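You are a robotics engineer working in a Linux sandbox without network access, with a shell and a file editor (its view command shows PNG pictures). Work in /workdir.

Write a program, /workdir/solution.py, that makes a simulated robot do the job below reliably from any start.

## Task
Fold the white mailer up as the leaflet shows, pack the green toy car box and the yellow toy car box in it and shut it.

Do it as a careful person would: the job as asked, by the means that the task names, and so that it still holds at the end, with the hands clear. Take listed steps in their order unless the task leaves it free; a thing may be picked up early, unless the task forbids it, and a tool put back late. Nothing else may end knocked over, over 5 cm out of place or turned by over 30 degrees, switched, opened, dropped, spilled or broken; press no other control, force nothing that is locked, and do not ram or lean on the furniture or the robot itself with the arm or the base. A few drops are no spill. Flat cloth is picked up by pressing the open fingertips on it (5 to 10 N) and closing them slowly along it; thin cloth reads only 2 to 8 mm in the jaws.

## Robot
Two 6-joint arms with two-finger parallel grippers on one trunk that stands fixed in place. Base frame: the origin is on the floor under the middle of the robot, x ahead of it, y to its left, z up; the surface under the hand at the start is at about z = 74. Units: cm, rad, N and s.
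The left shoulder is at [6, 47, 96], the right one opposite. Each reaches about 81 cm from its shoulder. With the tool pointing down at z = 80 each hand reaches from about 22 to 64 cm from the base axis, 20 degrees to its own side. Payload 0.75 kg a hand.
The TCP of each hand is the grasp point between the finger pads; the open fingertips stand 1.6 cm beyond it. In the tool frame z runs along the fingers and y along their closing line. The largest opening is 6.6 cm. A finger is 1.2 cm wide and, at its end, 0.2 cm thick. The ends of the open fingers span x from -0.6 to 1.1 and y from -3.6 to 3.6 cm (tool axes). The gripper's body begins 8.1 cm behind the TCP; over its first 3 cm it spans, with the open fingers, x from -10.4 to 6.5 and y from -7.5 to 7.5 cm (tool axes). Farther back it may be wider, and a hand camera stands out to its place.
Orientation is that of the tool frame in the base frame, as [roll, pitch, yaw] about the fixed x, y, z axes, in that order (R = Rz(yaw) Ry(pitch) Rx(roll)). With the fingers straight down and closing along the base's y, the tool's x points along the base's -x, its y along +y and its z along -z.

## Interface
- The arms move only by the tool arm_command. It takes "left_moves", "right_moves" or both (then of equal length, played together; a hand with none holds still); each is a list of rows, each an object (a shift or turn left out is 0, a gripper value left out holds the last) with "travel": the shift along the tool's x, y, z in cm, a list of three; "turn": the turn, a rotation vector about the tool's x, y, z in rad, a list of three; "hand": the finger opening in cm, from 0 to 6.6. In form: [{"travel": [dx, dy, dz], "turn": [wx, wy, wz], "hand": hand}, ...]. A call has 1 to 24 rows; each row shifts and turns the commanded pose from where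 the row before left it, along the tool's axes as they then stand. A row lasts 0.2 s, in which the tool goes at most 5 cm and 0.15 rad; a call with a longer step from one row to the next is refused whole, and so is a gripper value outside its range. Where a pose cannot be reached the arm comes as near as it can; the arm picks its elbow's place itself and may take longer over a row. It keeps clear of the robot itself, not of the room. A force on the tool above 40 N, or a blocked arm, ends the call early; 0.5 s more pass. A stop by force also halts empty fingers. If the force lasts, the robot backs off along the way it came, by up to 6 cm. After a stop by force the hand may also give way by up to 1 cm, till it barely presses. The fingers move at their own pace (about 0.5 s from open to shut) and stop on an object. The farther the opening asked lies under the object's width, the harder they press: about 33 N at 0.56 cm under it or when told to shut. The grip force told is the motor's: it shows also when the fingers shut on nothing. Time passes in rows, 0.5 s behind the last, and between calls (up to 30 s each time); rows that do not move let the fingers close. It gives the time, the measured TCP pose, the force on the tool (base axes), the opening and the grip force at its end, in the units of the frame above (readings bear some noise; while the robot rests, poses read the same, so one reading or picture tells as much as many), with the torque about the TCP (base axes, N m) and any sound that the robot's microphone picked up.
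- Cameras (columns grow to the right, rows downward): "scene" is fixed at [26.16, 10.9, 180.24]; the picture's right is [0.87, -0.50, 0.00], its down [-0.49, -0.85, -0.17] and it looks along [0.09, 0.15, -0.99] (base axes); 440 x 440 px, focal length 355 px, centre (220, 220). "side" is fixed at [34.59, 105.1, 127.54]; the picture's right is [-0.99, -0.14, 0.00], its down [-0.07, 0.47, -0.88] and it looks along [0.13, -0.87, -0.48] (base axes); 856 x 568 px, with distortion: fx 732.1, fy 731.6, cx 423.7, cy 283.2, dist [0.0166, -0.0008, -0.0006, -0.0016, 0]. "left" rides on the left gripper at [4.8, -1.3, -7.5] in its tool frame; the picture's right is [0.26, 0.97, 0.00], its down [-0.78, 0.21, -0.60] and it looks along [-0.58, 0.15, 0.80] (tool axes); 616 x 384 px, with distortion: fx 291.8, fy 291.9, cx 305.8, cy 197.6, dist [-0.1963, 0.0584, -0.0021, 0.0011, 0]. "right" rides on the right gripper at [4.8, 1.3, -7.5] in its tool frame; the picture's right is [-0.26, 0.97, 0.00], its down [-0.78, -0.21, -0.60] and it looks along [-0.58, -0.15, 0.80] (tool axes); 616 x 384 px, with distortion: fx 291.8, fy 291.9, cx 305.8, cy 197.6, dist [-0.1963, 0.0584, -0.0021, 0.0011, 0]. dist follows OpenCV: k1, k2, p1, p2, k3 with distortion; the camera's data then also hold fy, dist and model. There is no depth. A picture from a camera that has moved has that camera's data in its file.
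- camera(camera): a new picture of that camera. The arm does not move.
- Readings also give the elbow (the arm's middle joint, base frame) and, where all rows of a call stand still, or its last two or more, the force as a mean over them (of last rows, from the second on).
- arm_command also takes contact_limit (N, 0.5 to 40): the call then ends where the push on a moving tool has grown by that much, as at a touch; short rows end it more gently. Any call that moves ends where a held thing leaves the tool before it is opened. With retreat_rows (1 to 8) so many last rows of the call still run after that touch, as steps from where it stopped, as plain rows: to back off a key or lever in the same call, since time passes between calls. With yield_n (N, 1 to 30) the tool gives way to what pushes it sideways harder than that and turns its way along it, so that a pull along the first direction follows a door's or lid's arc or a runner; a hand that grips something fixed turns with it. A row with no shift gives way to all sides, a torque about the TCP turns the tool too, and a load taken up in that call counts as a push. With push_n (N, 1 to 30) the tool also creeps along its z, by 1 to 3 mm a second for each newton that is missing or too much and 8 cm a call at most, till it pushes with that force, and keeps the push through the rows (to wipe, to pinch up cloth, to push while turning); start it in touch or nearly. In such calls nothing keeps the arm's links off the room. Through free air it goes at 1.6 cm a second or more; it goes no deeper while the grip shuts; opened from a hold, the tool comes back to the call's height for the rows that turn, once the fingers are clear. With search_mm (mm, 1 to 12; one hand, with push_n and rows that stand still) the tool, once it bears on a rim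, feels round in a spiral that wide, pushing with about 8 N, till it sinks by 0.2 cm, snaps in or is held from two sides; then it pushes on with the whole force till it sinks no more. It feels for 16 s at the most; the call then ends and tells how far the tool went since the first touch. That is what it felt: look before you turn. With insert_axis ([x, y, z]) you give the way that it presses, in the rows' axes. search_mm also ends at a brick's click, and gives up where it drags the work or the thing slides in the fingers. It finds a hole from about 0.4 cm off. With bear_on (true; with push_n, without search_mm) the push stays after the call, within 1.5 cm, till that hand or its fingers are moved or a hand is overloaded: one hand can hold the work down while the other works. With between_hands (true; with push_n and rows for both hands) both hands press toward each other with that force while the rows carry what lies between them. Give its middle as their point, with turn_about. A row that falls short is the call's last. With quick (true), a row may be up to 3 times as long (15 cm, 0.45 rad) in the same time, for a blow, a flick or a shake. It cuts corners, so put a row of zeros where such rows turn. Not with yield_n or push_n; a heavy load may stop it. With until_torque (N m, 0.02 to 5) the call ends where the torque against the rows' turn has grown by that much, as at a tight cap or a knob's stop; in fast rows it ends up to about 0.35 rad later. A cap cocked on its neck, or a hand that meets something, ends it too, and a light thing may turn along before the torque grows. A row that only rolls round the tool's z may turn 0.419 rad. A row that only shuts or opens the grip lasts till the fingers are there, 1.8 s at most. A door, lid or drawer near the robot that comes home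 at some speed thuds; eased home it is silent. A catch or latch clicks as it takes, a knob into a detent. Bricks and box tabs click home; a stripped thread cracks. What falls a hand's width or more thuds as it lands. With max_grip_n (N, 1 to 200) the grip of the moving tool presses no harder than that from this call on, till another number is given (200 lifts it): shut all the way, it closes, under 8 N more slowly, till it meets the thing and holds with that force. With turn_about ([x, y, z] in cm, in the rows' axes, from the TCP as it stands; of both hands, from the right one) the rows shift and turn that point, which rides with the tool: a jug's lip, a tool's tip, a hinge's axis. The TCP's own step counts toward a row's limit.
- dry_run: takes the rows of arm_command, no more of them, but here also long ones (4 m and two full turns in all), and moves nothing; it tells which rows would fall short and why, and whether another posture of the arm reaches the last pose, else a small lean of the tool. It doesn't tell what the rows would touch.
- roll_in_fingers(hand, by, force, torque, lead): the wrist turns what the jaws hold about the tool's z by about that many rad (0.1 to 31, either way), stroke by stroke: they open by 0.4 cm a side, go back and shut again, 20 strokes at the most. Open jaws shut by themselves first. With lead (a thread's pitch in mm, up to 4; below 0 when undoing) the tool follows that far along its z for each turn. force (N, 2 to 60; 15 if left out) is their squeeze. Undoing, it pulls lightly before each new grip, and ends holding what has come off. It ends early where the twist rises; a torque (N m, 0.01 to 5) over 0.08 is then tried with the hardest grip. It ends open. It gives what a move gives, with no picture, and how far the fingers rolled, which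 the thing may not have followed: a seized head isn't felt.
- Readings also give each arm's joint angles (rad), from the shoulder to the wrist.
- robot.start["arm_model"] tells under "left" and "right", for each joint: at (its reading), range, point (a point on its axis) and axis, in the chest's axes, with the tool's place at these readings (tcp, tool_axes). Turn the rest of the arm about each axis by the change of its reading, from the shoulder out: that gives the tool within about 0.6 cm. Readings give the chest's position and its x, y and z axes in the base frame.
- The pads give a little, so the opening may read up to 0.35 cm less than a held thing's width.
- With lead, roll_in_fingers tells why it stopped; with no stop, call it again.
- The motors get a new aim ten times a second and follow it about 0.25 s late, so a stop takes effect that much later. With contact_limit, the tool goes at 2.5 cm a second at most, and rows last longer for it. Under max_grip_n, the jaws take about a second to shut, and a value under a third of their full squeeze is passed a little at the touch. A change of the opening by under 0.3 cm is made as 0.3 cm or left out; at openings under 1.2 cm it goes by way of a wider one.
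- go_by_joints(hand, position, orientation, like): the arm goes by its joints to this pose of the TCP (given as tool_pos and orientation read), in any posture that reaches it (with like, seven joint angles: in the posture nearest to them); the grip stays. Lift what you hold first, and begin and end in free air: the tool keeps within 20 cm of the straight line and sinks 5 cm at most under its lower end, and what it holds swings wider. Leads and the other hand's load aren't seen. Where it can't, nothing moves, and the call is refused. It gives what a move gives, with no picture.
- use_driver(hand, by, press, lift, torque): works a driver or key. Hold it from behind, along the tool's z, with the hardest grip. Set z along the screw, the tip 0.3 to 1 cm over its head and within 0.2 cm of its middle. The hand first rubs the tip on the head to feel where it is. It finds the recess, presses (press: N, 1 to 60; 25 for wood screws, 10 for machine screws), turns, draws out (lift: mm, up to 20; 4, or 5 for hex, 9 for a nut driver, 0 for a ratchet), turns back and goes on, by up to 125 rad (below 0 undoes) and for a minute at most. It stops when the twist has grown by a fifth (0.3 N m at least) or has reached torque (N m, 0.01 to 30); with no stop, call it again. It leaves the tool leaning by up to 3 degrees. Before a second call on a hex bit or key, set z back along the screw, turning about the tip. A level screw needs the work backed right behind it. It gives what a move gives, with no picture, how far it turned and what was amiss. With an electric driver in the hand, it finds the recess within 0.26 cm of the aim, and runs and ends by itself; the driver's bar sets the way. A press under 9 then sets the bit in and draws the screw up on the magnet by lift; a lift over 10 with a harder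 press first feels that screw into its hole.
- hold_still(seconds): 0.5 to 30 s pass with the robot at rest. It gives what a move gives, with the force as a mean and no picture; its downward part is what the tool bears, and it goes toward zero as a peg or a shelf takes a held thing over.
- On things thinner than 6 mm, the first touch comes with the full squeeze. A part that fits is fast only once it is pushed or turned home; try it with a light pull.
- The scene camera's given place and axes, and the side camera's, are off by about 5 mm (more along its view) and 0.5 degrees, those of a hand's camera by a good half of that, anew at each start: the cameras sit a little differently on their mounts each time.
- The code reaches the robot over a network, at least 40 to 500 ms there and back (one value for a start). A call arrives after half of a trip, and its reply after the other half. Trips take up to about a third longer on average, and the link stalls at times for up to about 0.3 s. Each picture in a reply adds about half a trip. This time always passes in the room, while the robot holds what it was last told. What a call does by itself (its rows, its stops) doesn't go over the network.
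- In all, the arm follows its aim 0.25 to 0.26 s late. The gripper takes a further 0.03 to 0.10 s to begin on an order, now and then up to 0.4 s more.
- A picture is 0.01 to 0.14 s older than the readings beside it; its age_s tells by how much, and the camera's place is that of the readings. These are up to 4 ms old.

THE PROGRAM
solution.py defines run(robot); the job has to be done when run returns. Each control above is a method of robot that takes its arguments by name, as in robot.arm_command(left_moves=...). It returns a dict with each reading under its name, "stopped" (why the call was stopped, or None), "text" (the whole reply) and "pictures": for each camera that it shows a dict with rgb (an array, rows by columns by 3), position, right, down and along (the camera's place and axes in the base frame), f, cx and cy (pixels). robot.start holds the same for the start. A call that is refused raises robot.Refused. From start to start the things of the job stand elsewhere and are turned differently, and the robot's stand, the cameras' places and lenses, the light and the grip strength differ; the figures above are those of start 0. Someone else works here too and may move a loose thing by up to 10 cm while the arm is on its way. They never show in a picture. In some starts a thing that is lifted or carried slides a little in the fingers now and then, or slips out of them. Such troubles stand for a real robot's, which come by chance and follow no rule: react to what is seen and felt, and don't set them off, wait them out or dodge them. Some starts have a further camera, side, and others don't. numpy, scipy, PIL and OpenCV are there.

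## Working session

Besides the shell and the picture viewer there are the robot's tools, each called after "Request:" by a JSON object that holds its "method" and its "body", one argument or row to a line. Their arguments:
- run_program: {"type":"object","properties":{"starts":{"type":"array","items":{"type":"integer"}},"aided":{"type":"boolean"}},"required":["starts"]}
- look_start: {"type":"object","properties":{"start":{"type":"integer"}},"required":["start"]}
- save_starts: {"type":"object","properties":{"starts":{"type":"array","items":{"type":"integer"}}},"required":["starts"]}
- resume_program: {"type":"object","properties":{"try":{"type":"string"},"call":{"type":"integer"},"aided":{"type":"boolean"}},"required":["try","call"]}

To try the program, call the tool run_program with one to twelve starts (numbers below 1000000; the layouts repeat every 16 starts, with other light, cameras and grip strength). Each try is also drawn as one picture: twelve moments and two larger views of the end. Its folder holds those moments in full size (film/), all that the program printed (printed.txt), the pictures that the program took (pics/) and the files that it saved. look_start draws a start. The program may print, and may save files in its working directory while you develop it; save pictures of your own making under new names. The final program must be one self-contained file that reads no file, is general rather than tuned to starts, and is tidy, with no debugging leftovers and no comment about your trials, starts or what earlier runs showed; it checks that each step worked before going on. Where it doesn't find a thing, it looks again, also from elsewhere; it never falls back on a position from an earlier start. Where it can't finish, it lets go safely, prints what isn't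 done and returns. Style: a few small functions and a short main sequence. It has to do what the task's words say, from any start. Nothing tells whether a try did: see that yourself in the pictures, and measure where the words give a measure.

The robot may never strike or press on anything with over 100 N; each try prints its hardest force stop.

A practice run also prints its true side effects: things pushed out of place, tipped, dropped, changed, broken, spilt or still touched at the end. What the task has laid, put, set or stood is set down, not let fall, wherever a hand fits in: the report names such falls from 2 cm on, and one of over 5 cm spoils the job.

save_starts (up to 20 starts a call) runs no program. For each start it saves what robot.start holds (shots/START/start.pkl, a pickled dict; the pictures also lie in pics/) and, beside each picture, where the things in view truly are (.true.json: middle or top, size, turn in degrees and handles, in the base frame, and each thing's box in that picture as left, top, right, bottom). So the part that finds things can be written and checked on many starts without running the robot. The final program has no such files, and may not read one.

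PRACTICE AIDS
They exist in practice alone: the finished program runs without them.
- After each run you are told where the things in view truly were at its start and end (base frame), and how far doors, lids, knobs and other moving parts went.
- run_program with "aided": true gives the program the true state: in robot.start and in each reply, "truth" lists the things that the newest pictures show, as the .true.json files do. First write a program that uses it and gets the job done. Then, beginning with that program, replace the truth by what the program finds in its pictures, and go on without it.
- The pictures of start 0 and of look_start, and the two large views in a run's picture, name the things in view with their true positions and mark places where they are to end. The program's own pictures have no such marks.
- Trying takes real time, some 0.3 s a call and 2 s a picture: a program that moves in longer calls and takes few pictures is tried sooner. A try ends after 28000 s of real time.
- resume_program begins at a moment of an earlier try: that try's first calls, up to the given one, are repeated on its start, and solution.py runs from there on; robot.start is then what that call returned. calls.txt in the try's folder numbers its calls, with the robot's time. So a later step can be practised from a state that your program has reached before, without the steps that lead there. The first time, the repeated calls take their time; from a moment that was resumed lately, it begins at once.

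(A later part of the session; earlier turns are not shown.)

```bash
cd /workdir && ls -la . dev runs && cat dev/kin.py && cat dev/lib.py
```

```text
.:
total 40
drwxr-xr-x  8 agent agent 4096 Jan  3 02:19 .
drwxr-xr-x 22 root  root  4096 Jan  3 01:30 ..
drwxr-xr-x  3 agent agent 4096 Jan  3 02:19 dev
drwxr-xr-x  2 agent agent 4096 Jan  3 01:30 pics
drwxr-xr-x 11 agent agent 4096 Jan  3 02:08 runs
drwxr-xr-x 18 agent agent 4096 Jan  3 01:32 shots
-rw-r--r--  1 agent agent 1513 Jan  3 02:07 solution.py
drwxr-xr-x  3 agent agent 4096 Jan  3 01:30 start0
drwxr-xr-x  2 agent agent 4096 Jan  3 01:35 view

dev:
total 72
drwxr-xr-x 3 agent agent 4096 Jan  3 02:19 .
drwxr-xr-x 8 agent agent 4096 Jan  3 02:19 ..
drwxr-xr-x 2 agent agent 4096 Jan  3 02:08 __pycache__
-rw-r--r-- 1 agent agent 6267 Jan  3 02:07 bot.py
-rw-r--r-- 1 agent agent  686 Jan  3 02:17 cal.py
-rw-r--r-- 1 agent agent 1705 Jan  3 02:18 cal2.py
-rw-r--r-- 1 agent agent 3004 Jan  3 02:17 flat.py
-rw-r--r-- 1 agent agent 1199 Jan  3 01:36 geom0.py
-rw-r--r-- 1 agent agent 2250 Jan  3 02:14 kin.py
-rw-r--r-- 1 agent agent 2430 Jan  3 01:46 lib.py
-rw-r--r-- 1 agent agent 4477 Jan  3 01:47 mock.py
-rw-r--r-- 1 agent agent 1251 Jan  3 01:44 mont.py
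-rw-r--r-- 1 agent agent 1492 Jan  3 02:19 outline.py
-rw-r--r-- 1 agent agent  512 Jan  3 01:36 startposes.npy
-rw-r--r-- 1 agent agent  874 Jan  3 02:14 stiff.py
-rw-r--r-- 1 agent agent  435 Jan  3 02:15 stiff2.py

runs:
total 44
drwxr-xr-x 11 agent agent 4096 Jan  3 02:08 .
drwxr-xr-x  8 agent agent 4096 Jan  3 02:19 ..
drwxr-xr-x  4 agent agent 4096 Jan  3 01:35 002_start0
drwxr-xr-x  4 agent agent 4096 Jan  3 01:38 003_start0
drwxr-xr-x  5 agent agent 4096 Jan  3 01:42 004_start0
drwxr-xr-x  5 agent agent 4096 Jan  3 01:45 005_start0
drwxr-xr-x  5 agent agent 4096 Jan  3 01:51 006_start0
drwxr-xr-x  5 agent agent 4096 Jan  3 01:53 007_start0
drwxr-xr-x  5 agent agent 4096 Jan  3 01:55 008_start0
drwxr-xr-x  5 agent agent 4096 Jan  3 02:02 009_start0
drwxr-xr-x  5 agent agent 4096 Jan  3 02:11 010_start14
import numpy as np
from scipy.spatial.transform import Rotation as Rot
LO=np.array([-3.054,-1.815,0.035,-3.054,-1.8326,-3.054]);HI=np.array([3.054,1.2217,3.1067,3.054,2.199,3.054])
def Ry(a): c,s=np.cos(a),np.sin(a); return np.array([[c,0,s],[0,1,0],[-s,0,c]])
def Rz(a): c,s=np.cos(a),np.sin(a); return np.array([[c,-s,0],[s,c,0],[0,0,1]])
M=np.diag([1.,-1,1])
def fk(h,q):
    """q: 6 joints. right arm canonical; left mirrored"""
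    R=Rz(q[0])@Ry(q[1]); p=np.array([6,-47,96.])+R@[5.955,0,30]; e=p.copy()
    R=R@Ry(q[2]); p=p+R@[0,0,30]; w=p.copy()
    R=R@Rz(q[3])@Ry(q[4])@Rz(q[5]); p=p+R@[0,0,19.97]
    if h=='left': return M@p,M@R@M,M@e,M@w
    return p,R,e,w
def ik(h,p,R):
    if h=='left': p,R=M@p,M@R@M
    w=p-R[:,2]*19.97-[6,-47,96]
    q0=np.arctan2(w[1],w[0]); r=np.hypot(w[0],w[1]); d=np.hypot(r,w[2]); L1=np.hypot(5.955,30); off=np.arctan2(5.955,30)
    if d>L1+30-0.01: return None,d
    bend=np.arccos((d*d-L1*L1-900)/(2*L1*30))
    q1=np.arctan2(r,w[2])-np.arctan2(30*np.sin(bend),L1+30*np.cos(bend))-off; q2=bend+off
    W=(Rz(q0)@Ry(q1+q2)).T@R
    q3,q4,q5=Rot.from_matrix(W).as_euler('ZYZ')
    if abs(q3)>np.pi/2+0.8 and q4<1.0:
        q3,q4,q5=q3-np.sign(q3)*np.pi,-q4,q5-np.sign(q5)*np.pi
    return np.array([q0,q1,q2,q3,q4,q5]),d
if __name__=='__main__':
    import pickle
    for s in (0,4):
        d=pickle.load(open(f'/workdir/shots/{s}/start.pkl','rb'))
        for h in('left','right'):
            q=np.delete(d[h+'_joint angles'],2); p,R,e,w=fk(h,q)
            print(p.round(2),d[h+'_tool_pos'],Rot.from_matrix(R).as_euler('xyz').round(3),d[h+'_orientation'],ik(h,p,R)[0].round(3),q)
    print(Rot.from_matrix(fk('left',[-0.316, 0.279, 2.461, -0.01, 0.374, -0.309])[1]).as_euler('xyz'),fk('left',[-0.316, 0.279, 2.461, -0.01, 0.374, -0.309])[0])
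def jac(h,q):
    p,R,_,_=fk(h,q); J=np.zeros((6,6))
    for i in range(6):
        d=np.zeros(6); d[i]=1e-5; p1,R1,_,_=fk(h,q+d)
        J[:3,i]=(p1-p)/1e-5/100; J[3:,i]=Rot.from_matrix(R1@R.T).as_rotvec()/1e-5
    return J
def ik_near(h,p,R,q0):
    q,d=ik(h,p,R)
    if q is None: return None
    C=[]
    for f in (q,q*[1,1,1,1,-1,1]+[0,0,0,np.pi,0,np.pi]):
        C.append(q0+(f-q0+np.pi)%(2*np.pi)-np.pi)
    return min(C,key=lambda c:np.abs(c-q0).sum())
import numpy as np, json, time
from scipy.spatial.transform import Rotation as Rot
np.set_printoptions(precision=2,suppress=True,linewidth=200)
D=np.diag([-1.,1,-1])
def rz(a): return Rot.from_euler('z',a,degrees=True).as_matrix()
def ry(a): return Rot.from_euler('y',a,degrees=True).as_matrix()
def rx(a): return Rot.from_euler('x',a,degrees=True).as_matrix()
def pose(r,h):
    return np.array(r[h+'_tool_pos'],float), Rot.from_euler('xyz', r[h+'_orientation']).as_matrix()
def rows_to(p,R,p1,R1,hand=None,step=3.0,astep=0.12,n=None):
    w=Rot.from_matrix(R.T@R1).as_rotvec()
    if n is None: n=max(1,int(np.ceil(max(np.linalg.norm(p1-p)/step,np.linalg.norm(w)/astep))))
    rows=[];Rc=R
    for i in range(n):
        row={'travel':[float(v) for v in Rc.T@(p1-p)/n],'turn':[float(v) for v in w/n]}
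        if hand is not None: row['hand']=hand
        rows.append(row); Rc=Rc@Rot.from_rotvec(w/n).as_matrix()
    return rows
import cv2
def load_pic(path):
    c=json.load(open(path+'.json')); c['rgb']=cv2.imread(path+'.png')[...,::-1].copy(); return c
def camR(c):
    M=np.array([c['right'],c['down'],c['along']],float); U,_,Vt=np.linalg.svd(M); return U@Vt
def project(c,P,R=None,pos=None):
    R=camR(c) if R is None else R
    pos=np.array(c['position']) if pos is None else pos
    q=(np.asarray(P,float)-pos)@R.T
    z=np.maximum(q[...,2],1e-3)
    x,y=q[...,0]/z,q[...,1]/z
    if 'dist' in c:
        k1,k2,p1,p2,k3=c['dist']; r2=x*x+y*y; g=1+r2*(k1+r2*(k2+r2*k3))
        x,y=x*g+2*p1*x*y+p2*(r2+2*x*x), y*g+p1*(r2+2*y*y)+2*p2*x*y
    return np.stack([c['f']*x+c['cx'],c.get('fy',c['f'])*y+c['cy']],-1)
def rectify(c,pose3,ur=(-24,24),vr=(-14,30),res=25,z=74.3,R=None,pos=None):
    u=np.arange(ur[0],ur[1],1/res); v=np.arange(vr[1],vr[0],-1/res)
    U,V=np.meshgrid(u,v); a=pose3[2]
    P=np.stack([pose3[0]+U*np.cos(a)-V*np.sin(a),pose3[1]+U*np.sin(a)+V*np.cos(a),0*U+z],-1)
    m=project(c,P,R,pos).astype(np.float32)
    return cv2.remap(c['rgb'],m[...,0],m[...,1],cv2.INTER_CUBIC)
def ray(c,px,R=None):
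    R=camR(c) if R is None else R
    K=np.array([[c['f'],0,c['cx']],[0,c.get('fy',c['f']),c['cy']],[0,0,1]])
    p=cv2.undistortPointsIter(np.array(px,float).reshape(-1,1,2),K,np.array(c.get('dist',np.zeros(5)),float),None,None,(3,30,1e-6)).reshape(-1,2)
    return np.c_[p,np.ones(len(p))]@R
def hit(c,px,val=74.,ax=2):
    d=ray(c,px); o=np.array(c['position']); return o+d*((val-o[ax])/d[:,ax])[:,None]
```

```bash
cd /workdir && cat dev/bot.py && cat dev/flat.py && cat dev/cal2.py && cat solution.py
```

```text
from lib import *
import re, pickle, glob, os, kin
HANDS=('left','right')
def unit(v): v=np.asarray(v,float); return v/np.linalg.norm(v)
def aim(z,y):
    """tool rotation with fingers along z and closing line as near y as can be"""
    z=unit(z); x=unit(np.cross(y,z)); return np.column_stack([x,np.cross(z,x),z])
def interp(a,b,t):
    return a[0]+(b[0]-a[0])*t, a[1]@Rot.from_rotvec(Rot.from_matrix(a[1].T@b[1]).as_rotvec()*t).as_matrix()
class Bot:
    def __init__(s,robot,resume=None):
        s.robot=robot; s.r=robot.start; s.mem={}; s.n=0
        s.cmd={h:pose(s.r,h) for h in HANDS} if 'left_tool_pos' in s.r else {}
        if resume:
            st=pickle.load(open(f'/workdir/runs/{resume[0]}/state/{resume[1]}.pkl','rb'))
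            s.cmd,s.mem,s.n=st['cmd'],st['mem'],st['n']; s.r=st['r']
        os.makedirs('state',exist_ok=True)
    def mark(s,name):
        s.take(s.robot.hold_still(seconds=0.5))
        pickle.dump(dict(cmd=s.cmd,mem=s.mem,n=s.n,r={k:v for k,v in s.r.items() if k!='pictures'}),open(f'state/{name}.pkl','wb'))
        print('MARK',name,'call',s.n)
    def log(s,kind,**kw):
        with open('log.pkl','ab') as f: pickle.dump(dict(kind=kind,n=s.n,cmd=dict(s.cmd),r={k:v for k,v in s.r.items() if k not in('pictures','truth')},**kw),f)
    def take(s,r): s.r=r; s.n+=1; return r
    def pose(s,h): return pose(s.r,h)
    def force(s,h): return np.array(s.r[h+'_contact_force'])
    def show(s,h,tag=''):
        p,R=s.pose(h); c=s.cmd[h]
        print(f"{s.n} {tag} {h[0]} p{p} e{p-c[0]} de{np.degrees(Rot.from_matrix(R@c[1].T).as_rotvec()).round(1)} F{s.force(h)} w{s.r[h+'_width']}",(s.r['stopped'] or '')[:70], s.r.get('sound',''))
    def rows(s,rows,**kw):
        """rows: {hand:[(p,R,grip)]} one entry per row"""
        n=max(len(v) for v in rows.values())
        for k in range(0,n,24):
            args={};seg={}
            for h,L in rows.items():
                L=(L+[L[-1]]*n)[k:min(n,k+24)]; a=s.cmd[h]; out=[]; seg[h]=[a]
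                for p,R,g in L:
                    row={'travel':[float(v) for v in a[1].T@(p-a[0])],'turn':[float(v) for v in Rot.from_matrix(a[1].T@R).as_rotvec()]}
                    if g is not None: row['hand']=float(g)
                    out.append(row); a=(p,R); seg[h].append(a)
                args[h+'_moves']=out
            r=s.take(s.robot.arm_command(**args,**kw))
            for h in rows: s.cmd[h]=seg[h][-1]
            extra=[l for l in r['text'].split('\n') if l and not re.match(r'(t:|left_|right_|chest|stops so|left joints|right joints|stopped)',l)]
            if extra: print('   >>',extra)
            s.log('move')
            if 'out of reach' in r['text']:
                for h in rows: s.cmd[h]=s.pose(h)
                return False
            if r['stopped']:
                m=re.search(r'row (\d+)',r['stopped']); i=int(m.group(1)) if m else len(seg[h])-1
                for h in rows:
                    a,b=seg[h][i-1],seg[h][i]; d=b[0]-a[0]
                    t=(s.pose(h)[0]-a[0])@d/(d@d) if d@d>1e-6 else 1
                    s.cmd[h]=(a[0]+d*t,interp(a,b,np.clip(t,0,1))[1])
                return False
        return True
    def move(s,step=3.0,astep=0.12,tag='',quiet=False,**kw):
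        way={h:kw.pop(h) for h in HANDS if h in kw}
        way={h:[w] if isinstance(w,tuple) else list(w) for h,w in way.items()}
        rows={h:[] for h in way}; cur={h:s.cmd[h] for h in way}
        for i in range(max(len(w) for w in way.values())):
            tgt={}
            for h,w in way.items():
                t=w[min(i,len(w)-1)]
                tgt[h]=(cur[h][0] if t[0] is None else np.array(t[0],float),cur[h][1] if t[1] is None else t[1],t[2] if len(t)>2 else None)
            n=max(max(1,int(np.ceil(max(np.linalg.norm(t[0]-cur[h][0])/step,Rot.from_matrix(cur[h][1].T@t[1]).magnitude()/astep)-1e-6))) for h,t in tgt.items())
            for h,t in tgt.items():
                rows[h]+=[(*interp(cur[h],t,(k+1)/n),t[2]) for k in range(n)]; cur[h]=t[:2]
        for h,L in rows.items():
            for p,R,g in L:
                q,d=kin.ik(h,p,R)
                if q is None or (q<kin.LO).any() or (q>kin.HI).any(): print('   !! unreachable',h,p,q,round(d,1)); break
        ok=s.rows(rows,**kw)
        if not quiet:
            for h in way: s.show(h,tag)
        return ok
    def shift(s,h,d,**kw): return s.move(**{h:(s.cmd[h][0]+d,None)},**kw)
    def grip(s,h,w,**kw): return s.move(**{h:(None,None,w)},**kw)
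    def cam(s,name):
        r=s.robot.camera(camera=name); s.n+=1
        if 'truth' in r: s.truth={t['name'].replace('white mailer ',''):t for t in r['truth']}
        s.log('cam',name=name,pic=r['pictures'][name],truth=r.get('truth'))
        return r['pictures'][name]
    def angles(s,*cams):
        T={}
        for c in cams or ('scene',): s.cam(c); T.update(s.truth)
        m=T.get('white mailer',{})
        print(s.n,'TRUTH',m.get('centre'),m.get('yaw'),m.get('tilt'),' '.join(''.join(w[0] for w in k.split())+':%.0f'%t['now'] for k,t in sorted(T.items()) if 'now' in t and abs(t['now'])>0.5))
        return T
class Frame:
    def __init__(s,x,y,yaw): s.o=np.array([x,y,74.]); s.R=rz(yaw)
    def __call__(s,u,v=None,w=None): return s.o+s.R@(np.array(u,float) if v is None else np.array([u,v,w],float))
def sph(az,el):
    az,el=np.radians([az,el]); return np.array([np.cos(az)*np.cos(el),np.sin(az)*np.cos(el),-np.sin(el)])
def tcp(tip,R,y=0): return np.array(tip)-R@[0,y,1.6]
def sync(b,h):
    p,R=b.pose(h)
    b.take(b.robot.go_by_joints(hand=h,position=[float(v) for v in p],orientation=[float(v) for v in Rot.from_matrix(R).as_euler('xyz')]))
    b.cmd[h]=(p,R); b.show(h,'sync')
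def frame(b,default):
    T=b.angles('scene','side')
    if 'white mailer' in T: m=T['white mailer']; return Frame(*m['centre'][:2],m['yaw'])
    return default
def press(b,h,n,d=(0,0,-1),rows=8,**kw):
    p,R=b.cmd[h]; p0=b.pose(h)[0]
    b.rows({h:[(p,R,None)]*rows},push_n=n,insert_axis=[float(v) for v in R.T@unit(d)],**kw)
    b.cmd[h]=(p+unit(d)*((b.pose(h)[0]-p0)@unit(d)),R); b.show(h,'press')

def readlog(run):
    L=[]
    with open(sorted(glob.glob(f'/workdir/runs/{run}*'))[-1]+'/log.pkl','rb') as f:
        while True:
            try: L.append(pickle.load(f))
            except EOFError: return L
from lib import *
from scipy.optimize import least_squares
from scipy.ndimage import map_coordinates, gaussian_filter
HALF=[(0,-10.45),(.5,-10.58),(.87,-10.95),(1,-11.45),(8.5,-11.45),(8.5,-11.3),(10.9,-11.05),(13.25,-9.6),(13.25,-6.0),(12.9,-5.62),None,(13.2,-5.4),(14.95,-5.4),(14.95,-5.0),(21.35,-4.7),(21.35,-3.8),None,(21.35,-1.7),(21.35,1.7),None,(21.35,3.8),(21.35,4.7),(14.95,5.0),(14.95,5.4),(13.2,5.4),None,(12.9,5.62),(13.25,6.0),(13.25,9.6),(10.9,11.05),(8.5,11.3),None,(9.0,11.95),(10.3,12.8),(11.6,14.2),(12.85,16.3),(12.85,19.6),(7.7,21.3),(7.7,21.95),(7.25,21.95),(7.25,25.4),(7.0,26.35),(6.25,27.1),(5.25,27.4),(0,27.4)]
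def samples(half=HALF,step=0.5):
    P=[];N=[];I=[]
    segs=[(a,b) for a,b in zip(half,half[1:]) if a and b]
    for v in(-2.75,2.75):
        c=[(7.95,v-1.1),(7.95,v+1.1),(8.4,v+1.1),(8.4,v-1.1)]; segs+=list(zip(c,c[1:]+c[:1]))
    for i,(a,b) in enumerate(segs):
        a,b=np.array(a,float),np.array(b,float); l=np.linalg.norm(b-a); n=max(1,int(l/step)); t=(b-a)/l
        for k in range(n):
            for s in(1,-1):
                p=a+(b-a)*(k+.5)/n; P.append([p[0]*s,p[1],0.28]); N.append([t[1]*s,-t[0],0]); I.append((i,(k+.5)/n))
    return np.array(P),np.array(N),I,segs
def white(rgb):
    return gaussian_filter(rgb[...,2].astype(np.float32),0.7)
def fit(c,F,R=None,pos=None,reach=(30,20,12,8,5,3,3),PN=None):
    """camera pose (R world->cam, pos) from the flat blank at frame F"""
    P,N=PN or samples()[:2]; P=P@F.R.T+F.o; N=N@F.R.T
    R0=camR(c) if R is None else R; p0=np.array(c['position'],float) if pos is None else pos
    rgb=c['rgb'].astype(np.float32); W=white(c['rgb']); H,Wd=W.shape
    dark=cv2.dilate(cv2.morphologyEx(((rgb[...,0]-rgb[...,2]<0.15*rgb[...,0]+3)&(rgb.max(2)<120)).astype(np.uint8),cv2.MORPH_OPEN,np.ones((7,7))),np.ones((7,7)))
    x=np.zeros(6); cam=lambda x:(R0@Rot.from_rotvec(x[:3]).as_matrix().T,p0+x[3:])
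    for r in reach:
        R,p=cam(x); q=project(c,P,R,p); n=project(c,P+N*.05,R,p)-q; t=project(c,P+np.cross([0,0,1],N)*.05,R,p)-q
        t/=np.linalg.norm(t,axis=1)[:,None]+1e-9; n-=t*(n*t).sum(1)[:,None]; n/=np.linalg.norm(n,axis=1)[:,None]+1e-9
        cq=(P-p)@R.T; ok=(q[:,0]>4)&(q[:,0]<Wd-4)&(q[:,1]>4)&(q[:,1]<H-4)&(cq[:,2]>0.45*np.linalg.norm(cq,axis=1))
        s=np.arange(-r,r+.01,.5); S=q[:,None]+s[None,:,None]*n[:,None]
        V=map_coordinates(W,[S[...,1],S[...,0]],order=1,mode='nearest'); G=-np.gradient(V,axis=1)*2
        G[map_coordinates(dark,[S[...,1],S[...,0]],order=0,mode='nearest')>0]=0
        k=(G*(1-.3*np.abs(s)/r)).argmax(1); k=np.clip(k,1,len(s)-2); i=np.arange(len(k)); g=G[i,k]
        d=s[k]+.5*np.clip(.5*(G[i,k-1]-G[i,k+1])/np.minimum(G[i,k-1]-2*g+G[i,k+1],-1e-6),-1,1)
        ok&=g>10; E=q+d[:,None]*n
        f=lambda x:np.r_[((project(c,P[ok],*cam(x))-E[ok])*n[ok]).sum(1),x[:3]*8,x[3:]*.5]
        o=least_squares(f,x,loss='cauchy',f_scale=max(.5,r/6)); x=o.x
    res=o.fun[:-6]
    return (*cam(x),dict(n=ok.sum(),inl=(np.abs(res)<1).sum(),ok=ok,E=E,res=res))
import sys; sys.path.insert(0,'/workdir/dev')
from bot import *
from scipy.optimize import least_squares
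out=pickle.load(open('/tmp/cal.pkl','rb'))
def grav(q):
    # rough gravity torque per joint (canonical right arm)
    def U(q):
        p,R,e,w=kin.fk('right',q); g=p+R@[-1.0,0,-11]
        return 9.81*(0.8*(e[2]-96)*.6+0.6*(e[2]*.45+w[2]*.55)+0.7*g[2])/100
    return np.array([-(U(q+1e-4*np.eye(6)[i])-U(q))/1e-4 for i in range(6)])
for h in HANDS:
    Dd=[(np.delete(e['r'][h+'_joint angles'],2),e,R,p) for e,R,p,i in out if e['name']==h and i['inl']>40 and i['inl']>.75*i['n']]
    G=[grav(d[0]) for d in Dd]
    for mode in range(4):
        def res(x,pri=True):
            r=[]
            for (q,e,R,p),g in zip(Dd,G):
                c=e['pic']; tp,tR=pose(e['r'],h); Rc=tR.T@camR(c).T; pc=tR.T@(c['position']-tp)
                dq=x[:6]+(x[12:18]*g if mode&1 else 0)+(x[18:24]*np.tanh(g/.03) if mode&2 else 0)
                P0,R0,_,_=kin.fk(h,q); P1,R1,_,_=kin.fk(h,q+dq); P=tp+P1-P0; Rt=R1@R0.T@tR
                Rcw=Rt@Rot.from_rotvec(x[6:9]).as_matrix()@Rc; pcw=P+Rt@(pc+x[9:12])
                dR=R.T@Rcw.T; tip=P+Rt@[0,0,1.6]
                r.append(np.r_[p+dR@(tip-pcw)-tip-x[24:27],np.degrees(Rot.from_matrix(dR).as_rotvec())*.3])
            r=np.array(r)
            return np.r_[r.ravel(),x[:6]*1,x[6:9]*15,x[9:12]*.3,x[12:24]*1,x[24:27]*1] if pri else r
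        o=least_squares(res,np.zeros(27),loss='soft_l1',f_scale=.2); x=o.x; r=res(x,False)
        print(h,mode,'rms',r.std(0),'dq',np.degrees(x[:6]).round(1),'cam',np.degrees(x[6:9]).round(1),x[9:12],'flex',np.degrees(x[12:18]).round(1),'bl',np.degrees(x[18:24]).round(1),x[24:27])
    print(np.array(G)[[0,3,7,10]])
import sys; sys.path.insert(0,'/workdir/dev')
from bot import *
def run(robot):
    b=Bot(robot)
    rng=np.random.default_rng(0)
    b.move(left=([36,40,100],D),right=([33,-25,103],D),quiet=True)
    for h in HANDS:
        p,R=b.cmd[h]; b.take(robot.go_by_joints(hand=h,position=list(p),orientation=list(Rot.from_matrix(R).as_euler('xyz'))))
    b.cam('scene')
    for h,s in (('left',1),('right',-1)):
        c=np.array([33,17 if s>0 else 4,81.])
        L=[(0,90,0),(0,90,60),(0,90,-60),(-55,60,0),(-55,60,-55),(-90,60,0),(-90,40,0),(-90,40,-70),(-55,40,-70),(-20,50,-20),(0,60,0),(-120,60,0),(0,90,0)]
        for k,(az,el,roll) in enumerate(L):
            z=sph(az*s,el); R=Rot.align_vectors([z],[[0,0,-1]])[0].as_matrix()@rz(roll*s)@D
            b.move(**{h:(c+[3,0,2],R,6.6 if k%2==0 else 0)},quiet=True)
            b.move(**{h:(c+rng.normal(0,1,3),R)},quiet=True)
            b.cam(h)
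            for i in range(3): b.shift(h,rng.normal(0,.6,3),quiet=True)
            if k in(3,7,10): b.cam(h)
        b.move(**{h:([36,40*s if s>0 else -25,100],D)},quiet=True)
    for h,P in (('left',[32,45,77]),('right',[36,-22,77]),('left',[33,15,77])):
        b.move(**{h:[(np.add(P,[0,0,10]),D,0),(P,D)]},quiet=True)
        for i in range(20):
            b.shift(h,[0,0,-0.3],quiet=True)
            if b.force(h)[2]>16: break
        b.show(h)
        for d in ([1,0,0],[-1,0,0],[0,1,0],[0,-1,0]):
            for i in range(3): b.shift(h,np.array(d)*0.4,quiet=True)
        b.shift(h,[0,0,12],quiet=True)
```

View /workdir/start0/pics/000_side.png

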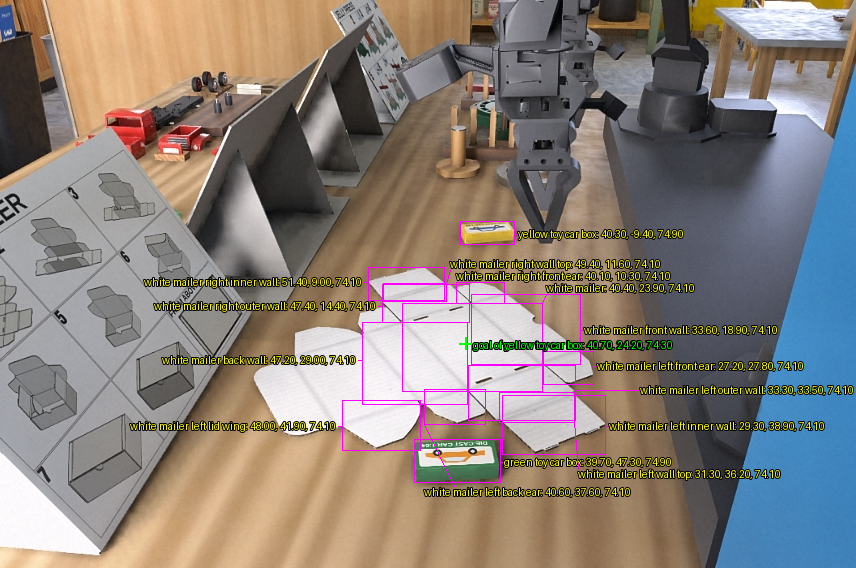

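```bash
cd /workdir && cat dev/mock.py && cat dev/mont.py && cat shots/0/pics/*scene*.true.json | head -c 3000; ls shots/0/pics; python3 -c "
import numpy as np; a=np.load('dev/startposes.npy'); a[:,2]=np.degrees(a[:,2]); print(a.round(1))"
```

```text
"""Offline check of a solution.py: reach, joint limits, table, platform and hand-hand clearance."""
import sys,os,pickle,itertools; sys.path.insert(0,'/workdir/dev')
from lib import *
import kin
def box(x,y,z): return np.array(list(itertools.product(x,y,z)),float)
def parts(h,w):
    g=w/2; P=[]
    for s in(1,-1):
        P.append(np.vstack([box((-.55,.6),(s*g,s*(g+.2)),(1.6,)),box((-2.9,2.9),(s*(g+.4),s*(g+2.7)),(-4.7,)),box((-2,2),(s*(g+.6),s*(g+2.7)),(-7.7,))]))
    P.append(np.vstack([box((-1.8,1.8),(-7.5,7.5),(-7.7,-10.4)),box((-3.2,3.2),(-1.5,1.5),(-10.4,))]))
    s=-1 if h=='left' else 1
    P.append(np.vstack([box((4.2,6.5),(s*.2,s*2.5),(-7.2,-9.6)),box((2,),(0,),(-9,))]))
    P.append(np.vstack([box((-10.4,-6),(-2.3,2.3),(-9.5,-14)),box((-2,),(-1,1),(-13,))]))
    P.append(box((-2.6,2.6),(-2.8,2.8),(-10.4,-22.5)))
    return P
def dist(A,B):
    v=A.mean(0)-B.mean(0)
    for i in range(60):
        s=A[np.argmin(A@v)]-B[np.argmax(B@v)]; d=v-s
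        if d@d<1e-9 or v@v<1e-4 or v@d<1e-3*(v@v): break
        v=v-d*min(1,v@d/(d@d))
    return np.linalg.norm(v)
PLAT=box((-20,16.9),(-80,80),(60,83))
class Refused(Exception): pass
class Mock:
    Refused=Refused
    def __init__(s,start):
        s.start=start; s.r=dict(start); s.c={h:pose(start,h) for h in('left','right')}; s.w={h:start[h+'_width'] for h in s.c}; s.n=0; s.q={}
    def world(s,h):
        p,R=s.c[h]; P=[x@R.T+p for x in parts(h,s.w[h])]
        q,_=kin.ik(h,p,R)
        if q is not None:
            _,_,e,w=kin.fk(h,q); d=(e-w)/30; cube=box((-2.2,2.2),(-2.2,2.2),(-2.2,2.2))
            P.append(np.vstack([cube+w+d*2,cube*1.2+w+d*10,cube*.8+e]))
        return P
    def reply(s,stopped=None):
        r=dict(s.r,stopped=stopped,text='',truth=[],pictures={})
        for h in s.c:
            r[h+'_tool_pos']=list(s.c[h][0]); r[h+'_orientation']=list(Rot.from_matrix(s.c[h][1]).as_euler('xyz')); r[h+'_width']=s.w[h]; r[h+'_contact_force']=[0,0,0]
        return r
    def arm_command(s,left_moves=None,right_moves=None,**kw):
        M={h:m for h,m in(('left',left_moves),('right',right_moves)) if m}; worst={}; stop=None
        def note(k,v):
            if k not in worst or v<worst[k]: worst[k]=v
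        for i in range(len(next(iter(M.values())))):
            for h,m in M.items():
                p,R=s.c[h]; row=m[i]
                assert np.linalg.norm(row.get('travel',[0]))<=5.001 and np.linalg.norm(row.get('turn',[0]))<=.42
                s.c[h]=(p+R@row.get('travel',[0,0,0]),R@Rot.from_rotvec(row.get('turn',[0,0,0])).as_matrix()); s.w[h]=row.get('hand',s.w[h])
                q,d=kin.ik(h,*s.c[h]); note(h[0]+' reach',60.5-d-1)
                if q is not None:
                    m_=np.minimum(q-kin.LO,kin.HI-q); note(h[0]+' joint%d'%m_.argmin(),m_.min()*10-0.5); note(h[0]+' sing',abs(q[4])*10-1.5)
                    if h in s.q: note(h[0]+' jump',(0.7-np.abs(q-s.q[h]).max()))
                    s.q[h]=q
            W={h:s.world(h) for h in s.c}
            for h in M:
                note(h[0]+' table',min(x[:,2].min() for x in W[h][2:])-74.3-0.7)
                note(h[0]+' plat',min(dist(x,PLAT) for x in W[h])-2.0)
                if 'contact_limit' in kw and min(x[:,2].min() for x in W[h][:2])<74.1: stop=f'stopped in row {i+1}'
            note('hands',min(dist(a,b) for a in W['left'] for b in W['right'])-1.5)
            if stop: break
        bad={k:round(float(v),1) for k,v in worst.items() if v<0}
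        if bad: print('   ** MOCK',bad)
        return s.reply(stop)
    def hold_still(s,**kw): return s.reply()
    def go_by_joints(s,hand,position,orientation,**kw):
        s.c[hand]=(np.array(position,float),Rot.from_euler('xyz',orientation).as_matrix()); s.q.pop(hand,None); return s.reply()
    def camera(s,camera): return dict(stopped=None,truth=[],pictures={camera:pickle.load(open('/workdir/shots/0/start.pkl','rb'))['pictures'][camera]})
if __name__=='__main__':
    import re
    src=open('/workdir/solution.py').read(); m=re.search(r"Bot\(robot,\('(\w+)','(\w+)'\)",src)
    if m:
        st=pickle.load(open(f'/workdir/runs/{m[1]}/state/{m[2]}.pkl','rb')); start=st['r']; M=Mock(start); M.c=dict(st['cmd'])
    else: M=Mock(pickle.load(open('/workdir/shots/0/start.pkl','rb')))
    os.makedirs('/tmp/mock',exist_ok=True); os.chdir('/tmp/mock')
    import bot; bot.Bot.show=lambda s,h,tag='':print(s.n,h[0],tag,s.cmd[h][0].round(1),end='; '); bot.Bot.angles=lambda s,*a:{}
    ns={}; exec(src,ns); ns['run'](M); print()
import sys,glob,cv2,numpy as np
# usage: mont.py run cam[,cam] cols [x0 y0 x1 y1 scale] [from:to]
run=sorted(glob.glob(f'/workdir/runs/{sys.argv[1]}*'))[-1] if sys.argv[1]!='last' else sorted(glob.glob('/workdir/runs/*'))[-1]
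cams=sys.argv[2].split(','); cols=int(sys.argv[3]); a=sys.argv[4:]
sl=slice(None)
if a and ':' in a[-1]: sl=slice(*[int(x) if x else None for x in a.pop().split(':')])
fs=[f for f in sorted(glob.glob(run+'/pics/*.png'),key=lambda f:int(f.split('/')[-1].split('_')[0])) if f[:-4].split('_')[-1] in cams and '/000_' not in f][sl]
ims=[]
for f in fs:
    im=cv2.imread(f)
    if f[:-4].split('_')[-1] in('left','right'): im=im[::-1,::-1]
    if len(a)>=4: im=im[int(a[1]):int(a[3]),int(a[0]):int(a[2])]
    s=float(a[-1]) if len(a) in(1,5) else 1
    im=cv2.resize(im,None,fx=s,fy=s,interpolation=cv2.INTER_CUBIC if s>1 else cv2.INTER_AREA)
    cv2.putText(im,f.split('/')[-1][:-4],(3,14),0,0.5,(0,255,255),1); ims.append(im)
H=max(i.shape[0] for i in ims);W=max(i.shape[1] for i in ims)
out=np.zeros((H*((len(ims)+cols-1)//cols),W*min(cols,len(ims)),3),np.uint8)
for k,i in enumerate(ims): out[k//cols*H:k//cols*H+i.shape[0],k%cols*W:k%cols*W+i.shape[1]]=i
cv2.imwrite('/workdir/view/a.png',out); print(run,len(ims),out.shape)
{"time_s": 0.0, "things": [{"name": "white mailer", "centre": [40.4, 23.9, 74.1], "size": [17.6, 10.8, 0.3], "yaw": -54.0, "tilt": 0, "foot_top_z": [74.0, 74.3], "box": [202, 192, 269, 247]}, {"name": "green toy car box", "centre": [39.7, 47.3, 74.9], "size": [8.5, 4.0, 1.8], "yaw": 12.0, "tilt": 0, "foot_top_z": [74.0, 75.8], "box": [181, 142, 210, 170]}, {"name": "white mailer inside", "top": [40.7, 24.2, 74.3], "size": [13.2, 8.1], "yaw": -54.0}, {"name": "yellow toy car box", "centre": [40.3, -9.4, 74.9], "size": [8.5, 4.0, 1.8], "yaw": 19.0, "tilt": 0, "foot_top_z": [74.0, 75.8], "box": [280, 307, 310, 334]}, {"name": "white mailer right front ear", "centre": [40.1, 10.3, 74.1], "handles": [[41.5, 9.0, 74.1]], "moves": "turns", "axis": [-0.8, -0.59, 0.0], "pivot":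 [38.5, 12.1, 74.1], "now": -0.0, "shut_open": [90.0, 0.0], "box": [247, 248, 269, 268]}, {"name": "white mailer left inner wall", "centre": [29.3, 38.9, 74.1], "handles": [[28.0, 40.7, 74.1]], "moves": "turns", "axis": [0.8, 0.59, 0.0], "pivot": [31.1, 36.5, 74.1], "now": 0.0, "shut_open": [90.0, 0.0], "box": [164, 178, 195, 214]}, {"name": "white mailer left wall top", "centre": [31.3, 36.2, 74.1], "moves": "turns", "axis": [0.8, 0.59, 0.0], "pivot": [31.5, 36.0, 74.1], "now": 0.0, "shut_open": [90.0, 0.0], "box": [182, 184, 197, 215]}, {"name": "white mailer front wall", "centre": [33.6, 18.9, 74.1], "moves": "turns", "axis": [-0.59, 0.8, 0.0], "pivot": [36.0, 20.7, 74.1], "now": 0.0, "shut_open": [90.0, 0.0], "box": [194, 224, 255, 266]}, {"name": "white mailer left back ear", "centre": [40.6, 37.6, 74.1], "handles": [[39.2, 38.9, 74.1]], "moves": "turns", "axis": [0.8, 0.59, 0.0], "pivot": [42.2, 35.8, 74.1], "now": 0.0, "shut_open": [90.0, 0.0], "box": [203, 173, 224, 191]}, {"name": "white mailer left outer wall", "centre": [33.3, 33.5, 74.1], "moves": "turns", "axis": [0.8, 0.59, 0.0], "pivot": [35.1, 31.1, 74.1], "now": -0.0, "shut_open": [90.0, 0.0], "box": [183, 184, 216, 224]}, {"name": "white mailer left lid wing", "centre": [48.0, 41.9, 74.1], "handles": [[47.5, 44.3, 74.1]], "moves": "turns", "axis": [0.8, 0.59, 0.0], "pivot": [49.1, 40.0, 74.1], "now": 0.0, "shut_open": [90.0, 0.0], "box": [218, 147, 239, 175]}, {"name": "white mailer right outer wall", "centre": [47.4, 14.4, 74.1], "moves": "turns", "axis": [-0.8, -0.59, 0.0], "pivot": [45.6, 16.8, 74.1], "now": -0.0, "shut_open": [90.0, 0.0], "box": [256, 215, 288, 256]}, {"name": "white mailer right wall top", "centre": [49.4, 11.6, 74.1], "moves": "turns", "axis": [-0.8, -0.59, 0.0], "pivot": [49.2, 11.9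, 74.1], "now": 0.0, "shut_open": [90.0, 0.0], "box": [275, 224, 290, 255]}, {"name": "white mailer right inner wall", "centre": [51.4, 9.0, 74.1], "handles": [[52.7, 7.2, 74.1]], "moves": "turns", "axis": [-0.8, -0.59, 0.0], "pivot": [49.6, 11.4, 74.1], "now": 0.0, "shut_open": [90.0, 0.0], "box": [277, 225, 307, 263]}, {"name": "white mailer left front ear", "centre": [27.2, 27.8, 74.1], "handles": [[26.5, 29.5,000_left.json
000_left.png
000_left.true.json
000_right.json
000_right.png
000_right.true.json
000_scene.json
000_scene.png
000_scene.true.json
000_side.json
000_side.png
000_side.true.json
[[  40.4   23.9  -53.6]
 [  35.4   20.  -120.2]
 [  37.    20.6 -116.5]
 [  33.5   20.8  -52.5]
 [  35.4   21.  -115.5]
 [  39.1   21.1  -55.8]
 [  34.3   20.4  -60.4]
 [  36.8   15.8 -124.8]
 [  38.4   18.1  -67.8]
 [  36.3   21.   -74.5]
 [  37.6   20.2 -113.3]
 [  32.8   22.4 -106.6]
 [  35.6   16.8 -121.1]
 [  31.7   17.   -64.4]
 [  32.3   14.4  -96.4]
 [  33.2   21.7 -115.6]]
```

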